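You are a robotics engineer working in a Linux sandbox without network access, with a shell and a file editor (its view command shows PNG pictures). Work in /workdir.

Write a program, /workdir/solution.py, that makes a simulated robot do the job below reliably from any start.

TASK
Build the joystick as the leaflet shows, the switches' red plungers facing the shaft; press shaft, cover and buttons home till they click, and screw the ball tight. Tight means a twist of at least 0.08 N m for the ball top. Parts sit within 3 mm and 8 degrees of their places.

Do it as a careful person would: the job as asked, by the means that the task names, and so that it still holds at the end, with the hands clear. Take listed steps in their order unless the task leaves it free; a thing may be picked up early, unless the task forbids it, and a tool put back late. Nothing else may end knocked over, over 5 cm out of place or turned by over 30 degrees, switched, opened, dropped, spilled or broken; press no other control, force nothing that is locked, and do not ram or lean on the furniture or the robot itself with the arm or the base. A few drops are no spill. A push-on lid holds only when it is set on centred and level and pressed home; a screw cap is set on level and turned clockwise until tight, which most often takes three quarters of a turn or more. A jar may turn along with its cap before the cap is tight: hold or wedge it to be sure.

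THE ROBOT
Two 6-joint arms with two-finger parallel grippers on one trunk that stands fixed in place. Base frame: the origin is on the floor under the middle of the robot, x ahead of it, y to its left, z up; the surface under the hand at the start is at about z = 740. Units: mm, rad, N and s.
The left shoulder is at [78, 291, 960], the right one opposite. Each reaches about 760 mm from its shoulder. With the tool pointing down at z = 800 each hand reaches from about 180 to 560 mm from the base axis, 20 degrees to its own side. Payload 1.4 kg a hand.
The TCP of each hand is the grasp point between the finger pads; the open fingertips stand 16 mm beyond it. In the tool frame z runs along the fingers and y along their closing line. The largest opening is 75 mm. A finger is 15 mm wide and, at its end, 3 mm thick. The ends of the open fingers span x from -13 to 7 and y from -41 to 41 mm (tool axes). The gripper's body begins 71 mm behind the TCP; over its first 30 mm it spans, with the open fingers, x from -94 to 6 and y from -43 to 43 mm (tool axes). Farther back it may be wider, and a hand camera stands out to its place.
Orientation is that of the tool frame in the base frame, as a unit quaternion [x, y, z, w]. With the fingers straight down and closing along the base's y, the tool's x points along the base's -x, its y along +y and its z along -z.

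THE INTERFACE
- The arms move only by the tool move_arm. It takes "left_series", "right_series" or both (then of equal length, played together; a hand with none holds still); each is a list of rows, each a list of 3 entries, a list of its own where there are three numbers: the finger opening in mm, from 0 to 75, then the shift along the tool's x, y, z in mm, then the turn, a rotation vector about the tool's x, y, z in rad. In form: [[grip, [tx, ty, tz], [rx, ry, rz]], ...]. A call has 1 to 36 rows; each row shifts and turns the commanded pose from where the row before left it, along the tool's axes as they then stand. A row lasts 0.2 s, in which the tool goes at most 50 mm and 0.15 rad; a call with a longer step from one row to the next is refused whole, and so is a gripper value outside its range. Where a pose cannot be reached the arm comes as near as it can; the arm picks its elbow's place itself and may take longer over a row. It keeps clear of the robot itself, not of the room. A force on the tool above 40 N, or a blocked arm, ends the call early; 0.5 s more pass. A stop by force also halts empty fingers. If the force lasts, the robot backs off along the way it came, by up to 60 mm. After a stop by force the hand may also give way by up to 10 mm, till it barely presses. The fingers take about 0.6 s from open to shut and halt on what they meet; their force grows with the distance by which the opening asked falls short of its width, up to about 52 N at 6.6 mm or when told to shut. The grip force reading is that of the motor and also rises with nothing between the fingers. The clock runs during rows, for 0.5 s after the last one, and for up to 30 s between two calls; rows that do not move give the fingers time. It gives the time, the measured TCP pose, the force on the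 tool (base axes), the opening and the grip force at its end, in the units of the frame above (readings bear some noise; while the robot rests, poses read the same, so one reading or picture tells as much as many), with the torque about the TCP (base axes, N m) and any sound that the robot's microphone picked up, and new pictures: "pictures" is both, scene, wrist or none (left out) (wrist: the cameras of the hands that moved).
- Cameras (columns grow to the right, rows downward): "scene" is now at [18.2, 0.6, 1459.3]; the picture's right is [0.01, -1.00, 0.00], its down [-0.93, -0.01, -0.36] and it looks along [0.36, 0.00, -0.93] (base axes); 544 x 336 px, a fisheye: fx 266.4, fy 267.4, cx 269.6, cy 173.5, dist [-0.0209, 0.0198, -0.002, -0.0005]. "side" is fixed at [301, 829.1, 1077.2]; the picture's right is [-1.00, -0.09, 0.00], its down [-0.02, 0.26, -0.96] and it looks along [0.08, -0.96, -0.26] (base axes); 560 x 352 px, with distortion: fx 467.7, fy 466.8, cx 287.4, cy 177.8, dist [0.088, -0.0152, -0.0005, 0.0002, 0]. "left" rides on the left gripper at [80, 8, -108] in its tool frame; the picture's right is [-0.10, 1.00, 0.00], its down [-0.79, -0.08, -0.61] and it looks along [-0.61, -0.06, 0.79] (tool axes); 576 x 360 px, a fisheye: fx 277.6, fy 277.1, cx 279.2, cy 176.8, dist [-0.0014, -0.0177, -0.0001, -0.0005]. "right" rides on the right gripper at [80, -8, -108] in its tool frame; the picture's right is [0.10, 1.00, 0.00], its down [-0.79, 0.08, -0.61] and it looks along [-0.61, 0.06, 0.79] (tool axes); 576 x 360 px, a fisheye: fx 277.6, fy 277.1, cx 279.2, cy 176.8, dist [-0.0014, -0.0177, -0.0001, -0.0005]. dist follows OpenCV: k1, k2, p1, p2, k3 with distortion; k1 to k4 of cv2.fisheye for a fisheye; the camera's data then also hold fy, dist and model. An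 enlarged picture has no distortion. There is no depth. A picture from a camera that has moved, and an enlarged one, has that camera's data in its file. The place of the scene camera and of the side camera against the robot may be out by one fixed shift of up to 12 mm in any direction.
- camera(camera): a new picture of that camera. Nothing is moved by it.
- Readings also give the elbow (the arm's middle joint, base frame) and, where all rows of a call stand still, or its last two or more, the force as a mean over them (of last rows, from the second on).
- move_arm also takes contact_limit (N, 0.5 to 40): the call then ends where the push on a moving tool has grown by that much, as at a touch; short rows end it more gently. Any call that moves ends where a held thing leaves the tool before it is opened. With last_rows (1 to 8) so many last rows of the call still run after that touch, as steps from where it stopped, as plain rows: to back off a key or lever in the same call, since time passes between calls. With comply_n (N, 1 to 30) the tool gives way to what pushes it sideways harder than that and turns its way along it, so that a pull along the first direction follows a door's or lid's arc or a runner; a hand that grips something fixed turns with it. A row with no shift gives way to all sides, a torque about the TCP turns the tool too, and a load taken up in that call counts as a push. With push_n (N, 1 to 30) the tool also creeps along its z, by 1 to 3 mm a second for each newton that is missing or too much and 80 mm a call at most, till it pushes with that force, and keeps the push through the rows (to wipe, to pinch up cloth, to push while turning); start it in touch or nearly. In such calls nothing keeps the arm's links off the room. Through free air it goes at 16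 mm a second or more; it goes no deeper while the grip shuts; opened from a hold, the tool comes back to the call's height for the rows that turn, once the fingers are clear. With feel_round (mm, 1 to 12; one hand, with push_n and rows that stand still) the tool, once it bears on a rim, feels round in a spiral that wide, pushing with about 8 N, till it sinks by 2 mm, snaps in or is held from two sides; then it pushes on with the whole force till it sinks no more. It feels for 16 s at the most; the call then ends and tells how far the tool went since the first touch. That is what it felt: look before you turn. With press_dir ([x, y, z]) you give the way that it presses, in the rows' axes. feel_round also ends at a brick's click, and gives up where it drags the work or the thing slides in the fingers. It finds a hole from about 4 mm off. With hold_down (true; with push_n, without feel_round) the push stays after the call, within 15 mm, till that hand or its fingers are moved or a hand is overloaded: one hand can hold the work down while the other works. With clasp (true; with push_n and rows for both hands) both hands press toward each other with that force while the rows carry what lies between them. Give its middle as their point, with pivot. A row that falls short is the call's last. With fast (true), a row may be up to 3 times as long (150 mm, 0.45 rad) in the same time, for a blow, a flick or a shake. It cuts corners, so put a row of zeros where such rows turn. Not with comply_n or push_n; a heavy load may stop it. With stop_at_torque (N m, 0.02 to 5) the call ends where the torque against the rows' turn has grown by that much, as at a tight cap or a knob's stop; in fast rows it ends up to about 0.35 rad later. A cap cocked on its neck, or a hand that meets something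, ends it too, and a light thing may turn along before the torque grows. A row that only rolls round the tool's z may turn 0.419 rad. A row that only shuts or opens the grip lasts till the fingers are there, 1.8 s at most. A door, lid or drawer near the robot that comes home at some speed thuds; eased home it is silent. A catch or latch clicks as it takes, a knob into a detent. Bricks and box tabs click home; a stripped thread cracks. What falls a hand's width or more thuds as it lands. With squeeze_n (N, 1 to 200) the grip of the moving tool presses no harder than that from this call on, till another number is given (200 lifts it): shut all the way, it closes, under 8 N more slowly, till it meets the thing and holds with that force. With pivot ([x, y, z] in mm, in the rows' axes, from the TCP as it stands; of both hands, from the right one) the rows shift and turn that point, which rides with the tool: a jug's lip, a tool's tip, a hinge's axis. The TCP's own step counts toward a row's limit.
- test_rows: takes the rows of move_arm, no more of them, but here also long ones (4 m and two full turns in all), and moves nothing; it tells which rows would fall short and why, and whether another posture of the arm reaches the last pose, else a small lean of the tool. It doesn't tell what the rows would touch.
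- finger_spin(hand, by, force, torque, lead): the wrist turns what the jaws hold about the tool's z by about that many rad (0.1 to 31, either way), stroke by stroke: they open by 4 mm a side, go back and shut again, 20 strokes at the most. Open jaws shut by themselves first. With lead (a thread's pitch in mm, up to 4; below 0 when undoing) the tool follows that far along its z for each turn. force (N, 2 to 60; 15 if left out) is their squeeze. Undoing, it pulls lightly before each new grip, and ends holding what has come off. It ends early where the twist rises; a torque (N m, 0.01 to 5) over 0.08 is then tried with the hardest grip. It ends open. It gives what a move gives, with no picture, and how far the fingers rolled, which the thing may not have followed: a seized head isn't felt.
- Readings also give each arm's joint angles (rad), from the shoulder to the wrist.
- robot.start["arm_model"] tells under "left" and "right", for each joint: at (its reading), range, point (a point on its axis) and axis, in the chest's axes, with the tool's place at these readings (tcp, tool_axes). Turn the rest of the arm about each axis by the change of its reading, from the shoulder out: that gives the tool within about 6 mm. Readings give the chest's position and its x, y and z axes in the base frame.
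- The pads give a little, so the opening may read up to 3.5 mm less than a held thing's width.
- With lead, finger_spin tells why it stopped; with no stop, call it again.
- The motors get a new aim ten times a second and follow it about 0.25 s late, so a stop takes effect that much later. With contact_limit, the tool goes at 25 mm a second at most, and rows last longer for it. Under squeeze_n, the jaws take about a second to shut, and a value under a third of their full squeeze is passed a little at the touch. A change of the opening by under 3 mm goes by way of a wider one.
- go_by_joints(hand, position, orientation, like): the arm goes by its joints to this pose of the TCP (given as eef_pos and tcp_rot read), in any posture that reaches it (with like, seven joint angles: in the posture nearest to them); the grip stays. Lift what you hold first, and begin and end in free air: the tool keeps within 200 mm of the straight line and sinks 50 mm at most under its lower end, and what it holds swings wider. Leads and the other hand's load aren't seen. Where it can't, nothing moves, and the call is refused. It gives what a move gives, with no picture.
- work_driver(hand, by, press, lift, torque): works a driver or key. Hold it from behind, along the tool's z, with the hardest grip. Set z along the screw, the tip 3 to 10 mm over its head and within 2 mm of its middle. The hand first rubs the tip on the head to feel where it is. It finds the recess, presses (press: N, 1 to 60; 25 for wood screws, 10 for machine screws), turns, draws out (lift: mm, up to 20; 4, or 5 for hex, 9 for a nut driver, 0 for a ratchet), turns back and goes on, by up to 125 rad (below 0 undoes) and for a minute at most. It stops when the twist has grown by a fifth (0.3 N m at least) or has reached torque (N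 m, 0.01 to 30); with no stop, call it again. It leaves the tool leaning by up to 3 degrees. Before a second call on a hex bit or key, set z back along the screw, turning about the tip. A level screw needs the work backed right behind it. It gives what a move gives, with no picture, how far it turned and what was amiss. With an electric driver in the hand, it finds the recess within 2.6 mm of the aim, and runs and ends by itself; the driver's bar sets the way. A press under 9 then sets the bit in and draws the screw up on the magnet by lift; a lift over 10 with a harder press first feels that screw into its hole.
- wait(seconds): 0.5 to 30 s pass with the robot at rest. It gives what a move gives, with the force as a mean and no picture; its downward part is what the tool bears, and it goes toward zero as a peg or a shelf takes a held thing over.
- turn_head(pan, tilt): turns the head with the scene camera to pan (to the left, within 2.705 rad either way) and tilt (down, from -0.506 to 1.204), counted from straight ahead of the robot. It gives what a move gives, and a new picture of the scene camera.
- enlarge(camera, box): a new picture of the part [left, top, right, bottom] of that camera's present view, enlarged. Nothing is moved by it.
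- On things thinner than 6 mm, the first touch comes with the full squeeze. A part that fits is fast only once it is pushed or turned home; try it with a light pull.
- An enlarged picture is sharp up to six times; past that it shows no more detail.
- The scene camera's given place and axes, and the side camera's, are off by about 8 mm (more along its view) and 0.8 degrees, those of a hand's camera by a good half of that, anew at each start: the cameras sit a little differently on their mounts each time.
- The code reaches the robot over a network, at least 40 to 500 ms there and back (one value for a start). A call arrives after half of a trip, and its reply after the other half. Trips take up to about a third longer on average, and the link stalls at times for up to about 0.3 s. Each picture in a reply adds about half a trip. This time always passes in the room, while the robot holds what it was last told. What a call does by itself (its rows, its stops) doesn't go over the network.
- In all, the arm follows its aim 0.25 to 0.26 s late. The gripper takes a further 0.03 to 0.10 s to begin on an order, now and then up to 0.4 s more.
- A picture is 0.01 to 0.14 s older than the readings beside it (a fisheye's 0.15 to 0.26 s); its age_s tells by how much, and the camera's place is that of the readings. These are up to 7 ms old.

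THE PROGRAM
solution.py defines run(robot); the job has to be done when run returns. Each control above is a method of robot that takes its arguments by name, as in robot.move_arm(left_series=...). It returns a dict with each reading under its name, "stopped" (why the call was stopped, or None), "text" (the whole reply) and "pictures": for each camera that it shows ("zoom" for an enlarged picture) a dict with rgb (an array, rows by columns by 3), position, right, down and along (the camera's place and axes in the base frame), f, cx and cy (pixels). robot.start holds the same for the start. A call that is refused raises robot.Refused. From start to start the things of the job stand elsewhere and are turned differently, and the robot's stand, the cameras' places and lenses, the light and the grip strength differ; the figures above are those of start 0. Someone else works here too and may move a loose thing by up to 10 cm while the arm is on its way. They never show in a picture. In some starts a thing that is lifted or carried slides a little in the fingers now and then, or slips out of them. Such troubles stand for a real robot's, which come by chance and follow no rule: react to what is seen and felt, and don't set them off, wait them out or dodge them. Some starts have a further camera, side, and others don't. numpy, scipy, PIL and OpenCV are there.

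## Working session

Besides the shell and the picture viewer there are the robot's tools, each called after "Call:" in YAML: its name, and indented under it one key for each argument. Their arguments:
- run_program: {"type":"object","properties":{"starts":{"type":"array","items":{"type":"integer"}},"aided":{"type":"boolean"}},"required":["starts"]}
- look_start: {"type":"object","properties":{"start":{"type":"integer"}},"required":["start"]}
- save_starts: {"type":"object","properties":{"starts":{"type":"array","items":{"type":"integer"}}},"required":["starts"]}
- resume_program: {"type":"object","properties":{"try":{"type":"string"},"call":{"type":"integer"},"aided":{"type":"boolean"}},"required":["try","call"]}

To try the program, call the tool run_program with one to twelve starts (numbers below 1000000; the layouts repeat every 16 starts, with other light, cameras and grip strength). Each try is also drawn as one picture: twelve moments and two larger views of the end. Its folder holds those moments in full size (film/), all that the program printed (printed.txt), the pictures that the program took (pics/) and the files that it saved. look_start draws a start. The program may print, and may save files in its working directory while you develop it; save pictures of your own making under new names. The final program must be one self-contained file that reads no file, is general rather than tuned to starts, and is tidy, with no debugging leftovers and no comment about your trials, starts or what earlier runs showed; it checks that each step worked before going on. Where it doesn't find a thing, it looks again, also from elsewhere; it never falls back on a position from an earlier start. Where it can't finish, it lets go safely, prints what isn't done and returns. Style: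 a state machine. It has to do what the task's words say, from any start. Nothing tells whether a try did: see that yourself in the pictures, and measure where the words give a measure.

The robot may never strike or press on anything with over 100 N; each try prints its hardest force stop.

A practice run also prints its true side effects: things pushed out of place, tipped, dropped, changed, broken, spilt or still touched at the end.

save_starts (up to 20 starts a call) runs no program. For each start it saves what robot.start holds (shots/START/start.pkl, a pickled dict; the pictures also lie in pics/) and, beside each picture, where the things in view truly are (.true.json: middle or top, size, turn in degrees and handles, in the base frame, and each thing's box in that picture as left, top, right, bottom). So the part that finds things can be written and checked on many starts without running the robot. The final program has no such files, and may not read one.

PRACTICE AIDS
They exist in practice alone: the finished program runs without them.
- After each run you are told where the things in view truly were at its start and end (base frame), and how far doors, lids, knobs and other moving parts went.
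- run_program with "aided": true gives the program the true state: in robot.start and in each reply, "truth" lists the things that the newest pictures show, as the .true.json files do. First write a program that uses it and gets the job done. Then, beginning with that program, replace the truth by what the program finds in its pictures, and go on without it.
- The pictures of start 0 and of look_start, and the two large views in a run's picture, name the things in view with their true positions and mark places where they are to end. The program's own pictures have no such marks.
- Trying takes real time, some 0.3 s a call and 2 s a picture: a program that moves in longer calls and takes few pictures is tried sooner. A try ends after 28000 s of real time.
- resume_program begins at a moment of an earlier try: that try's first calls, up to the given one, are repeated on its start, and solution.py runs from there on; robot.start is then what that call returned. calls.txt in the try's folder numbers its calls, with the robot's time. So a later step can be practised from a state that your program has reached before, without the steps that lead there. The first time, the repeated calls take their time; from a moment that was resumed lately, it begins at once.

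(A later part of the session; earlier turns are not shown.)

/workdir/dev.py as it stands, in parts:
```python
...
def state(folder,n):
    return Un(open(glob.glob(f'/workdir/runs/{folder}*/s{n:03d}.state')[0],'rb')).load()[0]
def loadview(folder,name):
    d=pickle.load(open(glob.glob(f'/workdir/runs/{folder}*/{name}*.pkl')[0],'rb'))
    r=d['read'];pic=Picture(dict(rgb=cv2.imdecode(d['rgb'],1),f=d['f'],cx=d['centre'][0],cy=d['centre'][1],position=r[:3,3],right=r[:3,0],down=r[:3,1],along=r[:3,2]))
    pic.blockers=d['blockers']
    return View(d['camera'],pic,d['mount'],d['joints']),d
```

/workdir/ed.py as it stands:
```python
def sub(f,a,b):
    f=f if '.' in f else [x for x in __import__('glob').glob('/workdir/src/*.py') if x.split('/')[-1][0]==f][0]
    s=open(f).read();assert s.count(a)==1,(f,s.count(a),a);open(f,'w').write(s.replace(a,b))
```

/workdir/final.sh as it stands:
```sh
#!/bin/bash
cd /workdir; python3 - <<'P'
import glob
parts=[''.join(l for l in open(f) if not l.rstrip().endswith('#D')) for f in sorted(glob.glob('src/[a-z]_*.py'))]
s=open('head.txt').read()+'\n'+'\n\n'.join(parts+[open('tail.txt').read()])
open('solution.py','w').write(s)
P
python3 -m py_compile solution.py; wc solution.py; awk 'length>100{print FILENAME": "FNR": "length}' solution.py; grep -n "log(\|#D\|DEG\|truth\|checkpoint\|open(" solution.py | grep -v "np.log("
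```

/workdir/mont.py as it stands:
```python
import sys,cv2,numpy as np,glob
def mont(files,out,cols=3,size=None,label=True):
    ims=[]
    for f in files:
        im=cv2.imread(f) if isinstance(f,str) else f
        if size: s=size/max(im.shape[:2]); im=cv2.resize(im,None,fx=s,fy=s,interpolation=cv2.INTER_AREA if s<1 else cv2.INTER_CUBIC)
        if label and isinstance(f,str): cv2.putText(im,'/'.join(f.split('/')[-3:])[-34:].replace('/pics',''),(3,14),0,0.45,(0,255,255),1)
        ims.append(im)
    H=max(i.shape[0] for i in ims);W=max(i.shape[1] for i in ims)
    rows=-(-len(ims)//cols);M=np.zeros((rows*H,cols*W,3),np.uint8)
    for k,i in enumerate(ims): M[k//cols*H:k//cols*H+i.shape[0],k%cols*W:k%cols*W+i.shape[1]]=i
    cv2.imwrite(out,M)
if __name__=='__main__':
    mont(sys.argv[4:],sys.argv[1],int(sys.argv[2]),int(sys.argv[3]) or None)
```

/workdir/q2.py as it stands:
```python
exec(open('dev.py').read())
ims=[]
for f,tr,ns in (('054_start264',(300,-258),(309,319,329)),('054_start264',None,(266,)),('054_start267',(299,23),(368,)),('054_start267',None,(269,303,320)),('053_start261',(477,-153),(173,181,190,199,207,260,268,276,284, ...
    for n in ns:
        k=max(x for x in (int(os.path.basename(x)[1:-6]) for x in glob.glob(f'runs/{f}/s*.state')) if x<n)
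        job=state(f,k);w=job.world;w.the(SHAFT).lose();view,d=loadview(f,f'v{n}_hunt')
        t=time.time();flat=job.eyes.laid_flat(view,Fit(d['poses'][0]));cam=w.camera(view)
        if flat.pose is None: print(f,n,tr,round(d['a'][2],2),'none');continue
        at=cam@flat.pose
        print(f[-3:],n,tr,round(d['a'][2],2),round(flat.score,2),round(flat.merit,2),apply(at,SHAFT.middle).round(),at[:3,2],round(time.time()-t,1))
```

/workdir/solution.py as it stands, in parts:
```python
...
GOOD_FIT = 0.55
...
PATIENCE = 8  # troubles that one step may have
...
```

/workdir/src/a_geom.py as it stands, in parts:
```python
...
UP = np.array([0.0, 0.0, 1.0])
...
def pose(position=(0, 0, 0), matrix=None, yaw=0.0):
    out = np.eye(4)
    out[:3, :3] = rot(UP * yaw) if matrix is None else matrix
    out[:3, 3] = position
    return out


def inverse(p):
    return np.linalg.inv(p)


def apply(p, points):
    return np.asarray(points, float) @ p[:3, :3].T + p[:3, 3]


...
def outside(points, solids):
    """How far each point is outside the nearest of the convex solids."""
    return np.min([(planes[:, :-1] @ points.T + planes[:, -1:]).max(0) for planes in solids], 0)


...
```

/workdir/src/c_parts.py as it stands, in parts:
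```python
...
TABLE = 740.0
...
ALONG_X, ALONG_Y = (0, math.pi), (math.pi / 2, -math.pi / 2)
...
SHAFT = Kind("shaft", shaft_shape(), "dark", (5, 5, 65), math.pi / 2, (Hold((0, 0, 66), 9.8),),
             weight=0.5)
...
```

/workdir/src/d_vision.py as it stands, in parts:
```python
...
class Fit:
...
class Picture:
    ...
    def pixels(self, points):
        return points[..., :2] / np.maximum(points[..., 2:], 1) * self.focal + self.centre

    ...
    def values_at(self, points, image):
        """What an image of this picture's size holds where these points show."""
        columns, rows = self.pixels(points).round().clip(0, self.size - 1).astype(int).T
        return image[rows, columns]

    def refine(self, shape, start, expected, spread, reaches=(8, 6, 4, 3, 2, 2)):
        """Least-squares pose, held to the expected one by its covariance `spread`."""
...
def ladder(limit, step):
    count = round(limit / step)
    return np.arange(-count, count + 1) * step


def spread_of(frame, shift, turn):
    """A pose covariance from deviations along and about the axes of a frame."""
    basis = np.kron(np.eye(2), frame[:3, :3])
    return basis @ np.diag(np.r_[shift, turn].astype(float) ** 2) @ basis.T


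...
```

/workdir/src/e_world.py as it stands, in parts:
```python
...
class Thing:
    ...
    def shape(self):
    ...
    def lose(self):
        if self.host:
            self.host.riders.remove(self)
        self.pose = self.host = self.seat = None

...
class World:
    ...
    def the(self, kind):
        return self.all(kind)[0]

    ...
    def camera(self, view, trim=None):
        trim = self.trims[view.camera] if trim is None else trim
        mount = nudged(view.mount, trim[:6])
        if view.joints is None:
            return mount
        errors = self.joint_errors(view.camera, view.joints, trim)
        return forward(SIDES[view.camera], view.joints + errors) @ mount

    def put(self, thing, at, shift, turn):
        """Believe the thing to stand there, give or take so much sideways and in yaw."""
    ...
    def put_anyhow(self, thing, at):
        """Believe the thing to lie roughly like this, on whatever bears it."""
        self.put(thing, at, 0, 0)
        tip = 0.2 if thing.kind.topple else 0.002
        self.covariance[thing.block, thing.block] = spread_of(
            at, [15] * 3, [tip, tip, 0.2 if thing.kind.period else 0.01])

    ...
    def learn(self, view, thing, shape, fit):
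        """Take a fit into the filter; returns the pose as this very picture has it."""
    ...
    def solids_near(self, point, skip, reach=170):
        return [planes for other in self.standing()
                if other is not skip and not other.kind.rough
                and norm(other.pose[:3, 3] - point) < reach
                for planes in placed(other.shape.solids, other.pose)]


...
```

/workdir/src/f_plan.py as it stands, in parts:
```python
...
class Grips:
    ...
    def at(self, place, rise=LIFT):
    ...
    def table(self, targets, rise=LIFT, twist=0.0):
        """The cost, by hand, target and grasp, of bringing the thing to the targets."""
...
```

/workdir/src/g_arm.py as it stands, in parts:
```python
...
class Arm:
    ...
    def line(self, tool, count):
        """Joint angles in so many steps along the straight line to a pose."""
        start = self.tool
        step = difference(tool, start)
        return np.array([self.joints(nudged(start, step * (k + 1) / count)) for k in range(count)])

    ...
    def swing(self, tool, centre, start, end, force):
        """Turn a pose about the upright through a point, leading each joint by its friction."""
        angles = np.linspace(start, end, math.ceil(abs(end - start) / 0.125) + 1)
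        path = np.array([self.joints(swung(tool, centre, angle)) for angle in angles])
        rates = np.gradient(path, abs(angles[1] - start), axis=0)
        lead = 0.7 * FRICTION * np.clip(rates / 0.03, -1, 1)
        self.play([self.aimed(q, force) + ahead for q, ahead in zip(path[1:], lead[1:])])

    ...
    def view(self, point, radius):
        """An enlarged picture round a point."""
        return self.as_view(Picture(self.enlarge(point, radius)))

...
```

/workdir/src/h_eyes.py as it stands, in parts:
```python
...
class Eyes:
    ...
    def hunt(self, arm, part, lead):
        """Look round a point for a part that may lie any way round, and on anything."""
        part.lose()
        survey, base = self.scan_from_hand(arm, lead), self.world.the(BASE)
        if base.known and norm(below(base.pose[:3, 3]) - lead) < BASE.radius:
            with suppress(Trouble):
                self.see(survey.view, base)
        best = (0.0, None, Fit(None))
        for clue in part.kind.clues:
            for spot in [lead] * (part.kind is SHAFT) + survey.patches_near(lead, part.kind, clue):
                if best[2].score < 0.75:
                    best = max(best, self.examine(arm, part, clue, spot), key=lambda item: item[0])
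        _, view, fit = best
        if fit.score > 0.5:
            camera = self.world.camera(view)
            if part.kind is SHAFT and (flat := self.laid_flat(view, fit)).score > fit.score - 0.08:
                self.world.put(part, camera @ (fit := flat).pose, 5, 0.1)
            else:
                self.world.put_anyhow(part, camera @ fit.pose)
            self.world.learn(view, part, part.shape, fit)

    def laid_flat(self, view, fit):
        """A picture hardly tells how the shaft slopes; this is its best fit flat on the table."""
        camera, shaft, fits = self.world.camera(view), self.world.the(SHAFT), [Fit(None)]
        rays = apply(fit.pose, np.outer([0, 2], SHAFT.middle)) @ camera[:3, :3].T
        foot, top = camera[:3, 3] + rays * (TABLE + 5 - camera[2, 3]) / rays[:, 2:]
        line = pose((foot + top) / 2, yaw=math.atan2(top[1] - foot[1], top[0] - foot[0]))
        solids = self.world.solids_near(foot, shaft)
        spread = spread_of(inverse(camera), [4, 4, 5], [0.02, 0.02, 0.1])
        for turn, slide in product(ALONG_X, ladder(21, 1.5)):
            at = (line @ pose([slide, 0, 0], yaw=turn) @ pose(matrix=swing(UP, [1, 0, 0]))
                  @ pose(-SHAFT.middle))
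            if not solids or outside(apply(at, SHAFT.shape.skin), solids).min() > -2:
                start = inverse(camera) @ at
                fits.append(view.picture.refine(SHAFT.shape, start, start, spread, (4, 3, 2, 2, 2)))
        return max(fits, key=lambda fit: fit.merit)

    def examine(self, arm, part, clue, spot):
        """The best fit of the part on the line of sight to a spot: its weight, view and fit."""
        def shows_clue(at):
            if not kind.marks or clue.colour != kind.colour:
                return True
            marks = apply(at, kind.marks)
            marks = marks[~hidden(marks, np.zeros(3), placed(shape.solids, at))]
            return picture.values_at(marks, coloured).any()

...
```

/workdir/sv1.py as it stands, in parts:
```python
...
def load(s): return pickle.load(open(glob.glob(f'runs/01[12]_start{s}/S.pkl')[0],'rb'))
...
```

```bash
cd /workdir && python3 - <<'P'
import json,glob
f=sorted(glob.glob('shots/*/pics/*scene*.true.json'))[0]
d=json.load(open(f));d=d if isinstance(d,list) else d.get('things',d)
print([t for t in d if 'shaft' in t['name']])
P
cat > q4.py <<'P'
exec(open('dev.py').read())
ims=[]
for f,n,tag,dr in (('054_start264',309,'hunt',(-.5,.87)),('054_start264',319,'hunt',(-.5,.87)),('054_start264',335,'see',(-.5,.87)),('054_start267',368,'hunt',(-.5,-.87)),('054_start267',374,'see',(-.5,-.87)),('053_start261',284,'hunt',(1,0))):
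        k=max(x for x in (int(os.path.basename(x)[1:-6]) for x in glob.glob(f'runs/{f}/s*.state')) if x<n)
        job=state(f,k);w=job.world;w.the(SHAFT).lose();view,d=loadview(f,f'v{n}_{tag}')
        flat=job.eyes.laid_flat(view,Fit(d['poses'][0]));pic=view.picture;cam=w.camera(view);at=cam@flat.pose
        ax=at[:3,2]*np.sign(at[:2,2]@dr);c=apply(at,SHAFT.middle);c=cam[:3,3]+(c-cam[:3,3])*(745-cam[2,3])/(c-cam[:3,3])[2];s=np.cross(UP,ax)
        g=np.mgrid[-12:12:0.1,-60:60:0.1];P=c+g[0].reshape(-1,1)*s+g[1].reshape(-1,1)*ax
        px=pic.pixels(apply(inverse(cam),P)).reshape(240,1200,2).astype(np.float32)
        im=cv2.remap(pic.rgb[...,::-1].copy(),px,None,cv2.INTER_CUBIC)
        for x in range(0,1200,100): cv2.line(im,(x,0),(x,25),(0,0,255))
        ims.append(im[:220:2,::1] if 0 else cv2.resize(im,None,fx=.7,fy=.7))
cv2.imwrite('/tmp/m.jpg',np.hstack([np.vstack(ims[:3]),np.vstack(ims[3:])]))
P
python3 q4.py
```

```text
[{'name': 'steel shaft', 'centre': [411.0, -91.0, 791.0], 'size': [10.0, 10.0, 90.0], 'yaw': -89.0, 'tilt': 0, 'foot_top_z': [746.0, 836.0], 'box': [295, 120, 302, 137]}]
```

View /tmp/m.jpg

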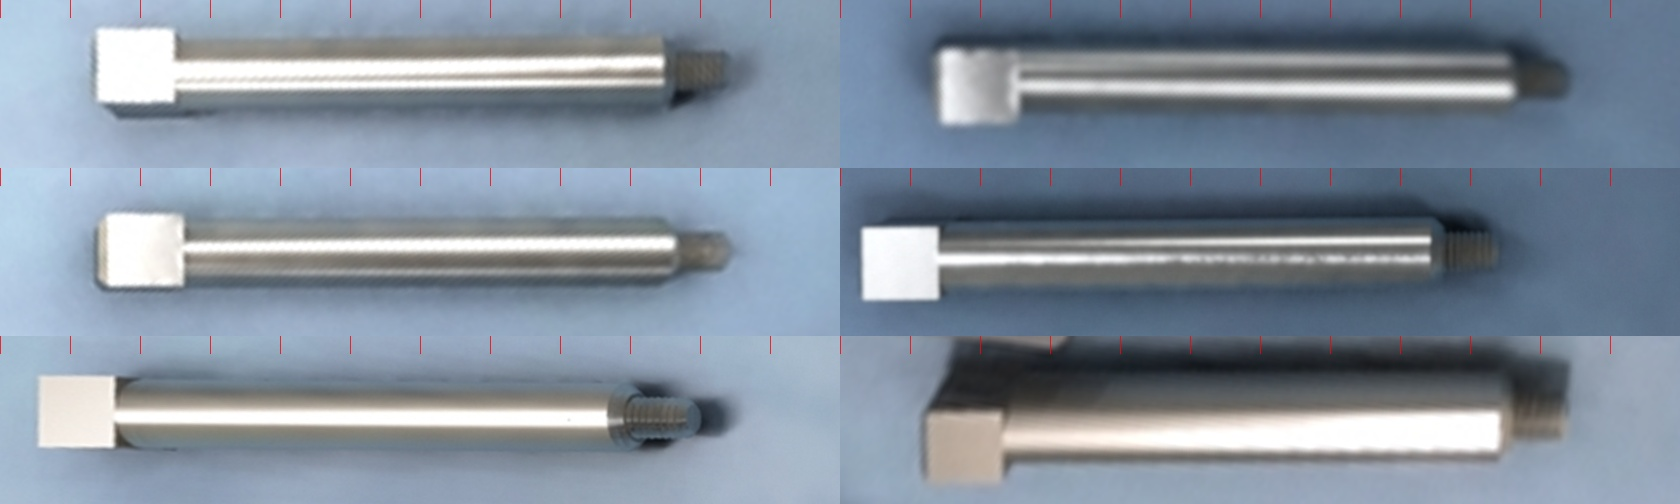

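```bash
cd /workdir && python3 - <<'P'
from ed import sub
s=open('src/h_eyes.py').read()
a=s.index('        if fit.score > 0.5:\n            camera');b=s.index('    def examine')
s=s[:a]+'''        if fit.score > 0.5:
            flat = self.laid_flat(view, fit) if part.kind is SHAFT else Fit(None)
            if flat.score > 0.5:
                fit = flat
                self.world.put(part, self.world.camera(view) @ fit.pose, 5, 0.1)
            else:
                self.world.put_anyhow(part, self.world.camera(view) @ fit.pose)
            self.world.learn(view, part, part.shape, fit)

    def laid_flat(self, view, fit):
        """A picture hardly tells how the shaft slopes; this is its best fit flat on the table.

        Its foot then mirrors the lamps, which tells the two ends apart."""
        camera, picture, fits = self.world.camera(view), view.picture, [Fit(None)]
        rays = apply(fit.pose, np.outer([0, 2], SHAFT.middle)) @ camera[:3, :3].T
        first, last = camera[:3, 3] + rays * (TABLE + 5 - camera[2, 3]) / rays[:, 2:]
        line = pose((first + last) / 2, yaw=math.atan2(last[1] - first[1], last[0] - first[0]))
        lying = pose(matrix=swing(UP, [1, 0, 0])) @ pose(-SHAFT.middle)
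        solids = self.world.solids_near(line[:3, 3], None)
        spread = spread_of(inverse(camera), [4, 4, 0.5], [0.004, 0.004, 0.1])
        for turn, slide in product(ALONG_X, ladder(21, 1.5)):
            at = line @ pose([slide, 0, 0], yaw=turn) @ lying
            if not solids or outside(apply(at, SHAFT.shape.skin), solids).min() > -2:
                at = inverse(camera) @ at
                fit = picture.refine(SHAFT.shape, at, at, spread, (4, 3, 2, 2, 2))
                ends = apply(fit.pose, [[-5, 0, 2], [-5, 0, 8], [0, 0, 85]])
                *foot, stud = picture.values_at(ends, picture.rgb).sum(1)
                fits += [fit] * bool(min(foot) > 1.2 * stud)
        return max(fits, key=lambda fit: fit.merit)

'''+s[b:]
open('src/h_eyes.py','w').write(s)
P
grep -n "def values_at" -A6 src/d_vision.py; python3 q2.py
```

```text
80:    def values_at(self, points, image):
81-        """What an image of this picture's size holds where these points show."""
82-        columns, rows = self.pixels(points).round().clip(0, self.size - 1).astype(int).T
83-        return image[rows, columns]
84-
85-    def refine(self, shape, start, expected, spread, reaches=(8, 6, 4, 3, 2, 2)):
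86-        """Least-squares pose, held to the expected one by its covariance `spread`."""
264 309 (300, -258) 0.89 0.46 0.43 [ 299. -248.  745.] [-0.49  0.87 -0.  ] 0.3
264 319 (300, -258) 0.94 0.87 0.8 [ 302. -246.  745.] [-0.51  0.86 -0.  ] 0.3
264 329 (300, -258) 0.97 0.88 0.82 [ 301. -247.  745.] [-0.5   0.87  0.  ] 0.3
054_start264 266 None 0.87 none
267 368 (299, 23) 0.87 0.74 0.69 [300.  24. 745.] [-0.5  -0.87  0.  ] 0.3
054_start267 269 None 0.89 none
054_start267 303 None 0.81 none
054_start267 320 None 0.72 none
261 173 (477, -153) 0.76 0.49 0.45 [ 485. -152.  745.] [ 1.   -0.07  0.  ] 0.8
261 181 (477, -153) 0.76 0.57 0.53 [ 477. -153.  745.] [-1.    0.05  0.  ] 0.8
261 190 (477, -153) 0.85 0.82 0.76 [ 489. -153.  745.] [ 1.   -0.06 -0.  ] 0.8
261 199 (477, -153) 0.8 0.67 0.62 [ 483. -152.  745.] [-1.    0.06  0.  ] 0.7
261 207 (477, -153) 0.9 0.59 0.54 [ 488. -154.  745.] [ 1.   -0.07 -0.  ] 0.8
261 260 (477, -153) 0.88 0.63 0.58 [ 580. -162.  745.] [-0.26 -0.97  0.  ] 0.3
053_start261 268 (477, -153) 0.88 none
261 276 (477, -153) 0.86 0.71 0.65 [ 488. -154.  745.] [ 1.   -0.05 -0.  ] 0.3
261 284 (477, -153) 0.81 0.79 0.73 [ 489. -149.  745.] [ 1.   -0.05  0.  ] 0.3
053_start261 419 (477, -153) 0.9 none
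053_start261 454 (477, -153) 0.83 none
261 525 (477, -153) 0.86 0.7 0.65 [ 477. -150.  745.] [-1.    0.04 -0.  ] 0.7
261 541 (477, -153) 0.85 0.68 0.62 [ 488. -154.  745.] [ 1.   -0.04 -0.  ] 0.7
261 733 (477, -153) 0.89 0.78 0.72 [ 489. -150.  745.] [ 1.   -0.05 -0.  ] 0.3
261 749 (477, -153) 0.82 0.74 0.68 [ 602. -214.  745.] [-0.86  0.5  -0.  ] 0.3
```

```bash
cd /workdir && python3 - <<'P'
from ed import sub
sub('h','if flat.score > 0.5:','if flat.score > 0.42:')
P
./final.sh; cp solution.py final_v3.py; rm -rf src_v9; cp -r src src_v9; python3 -m pyflakes solution.py 2>&1 | head
```

```text
  2743  14496 124448 solution.py
python3.13: No module named pyflakes
```

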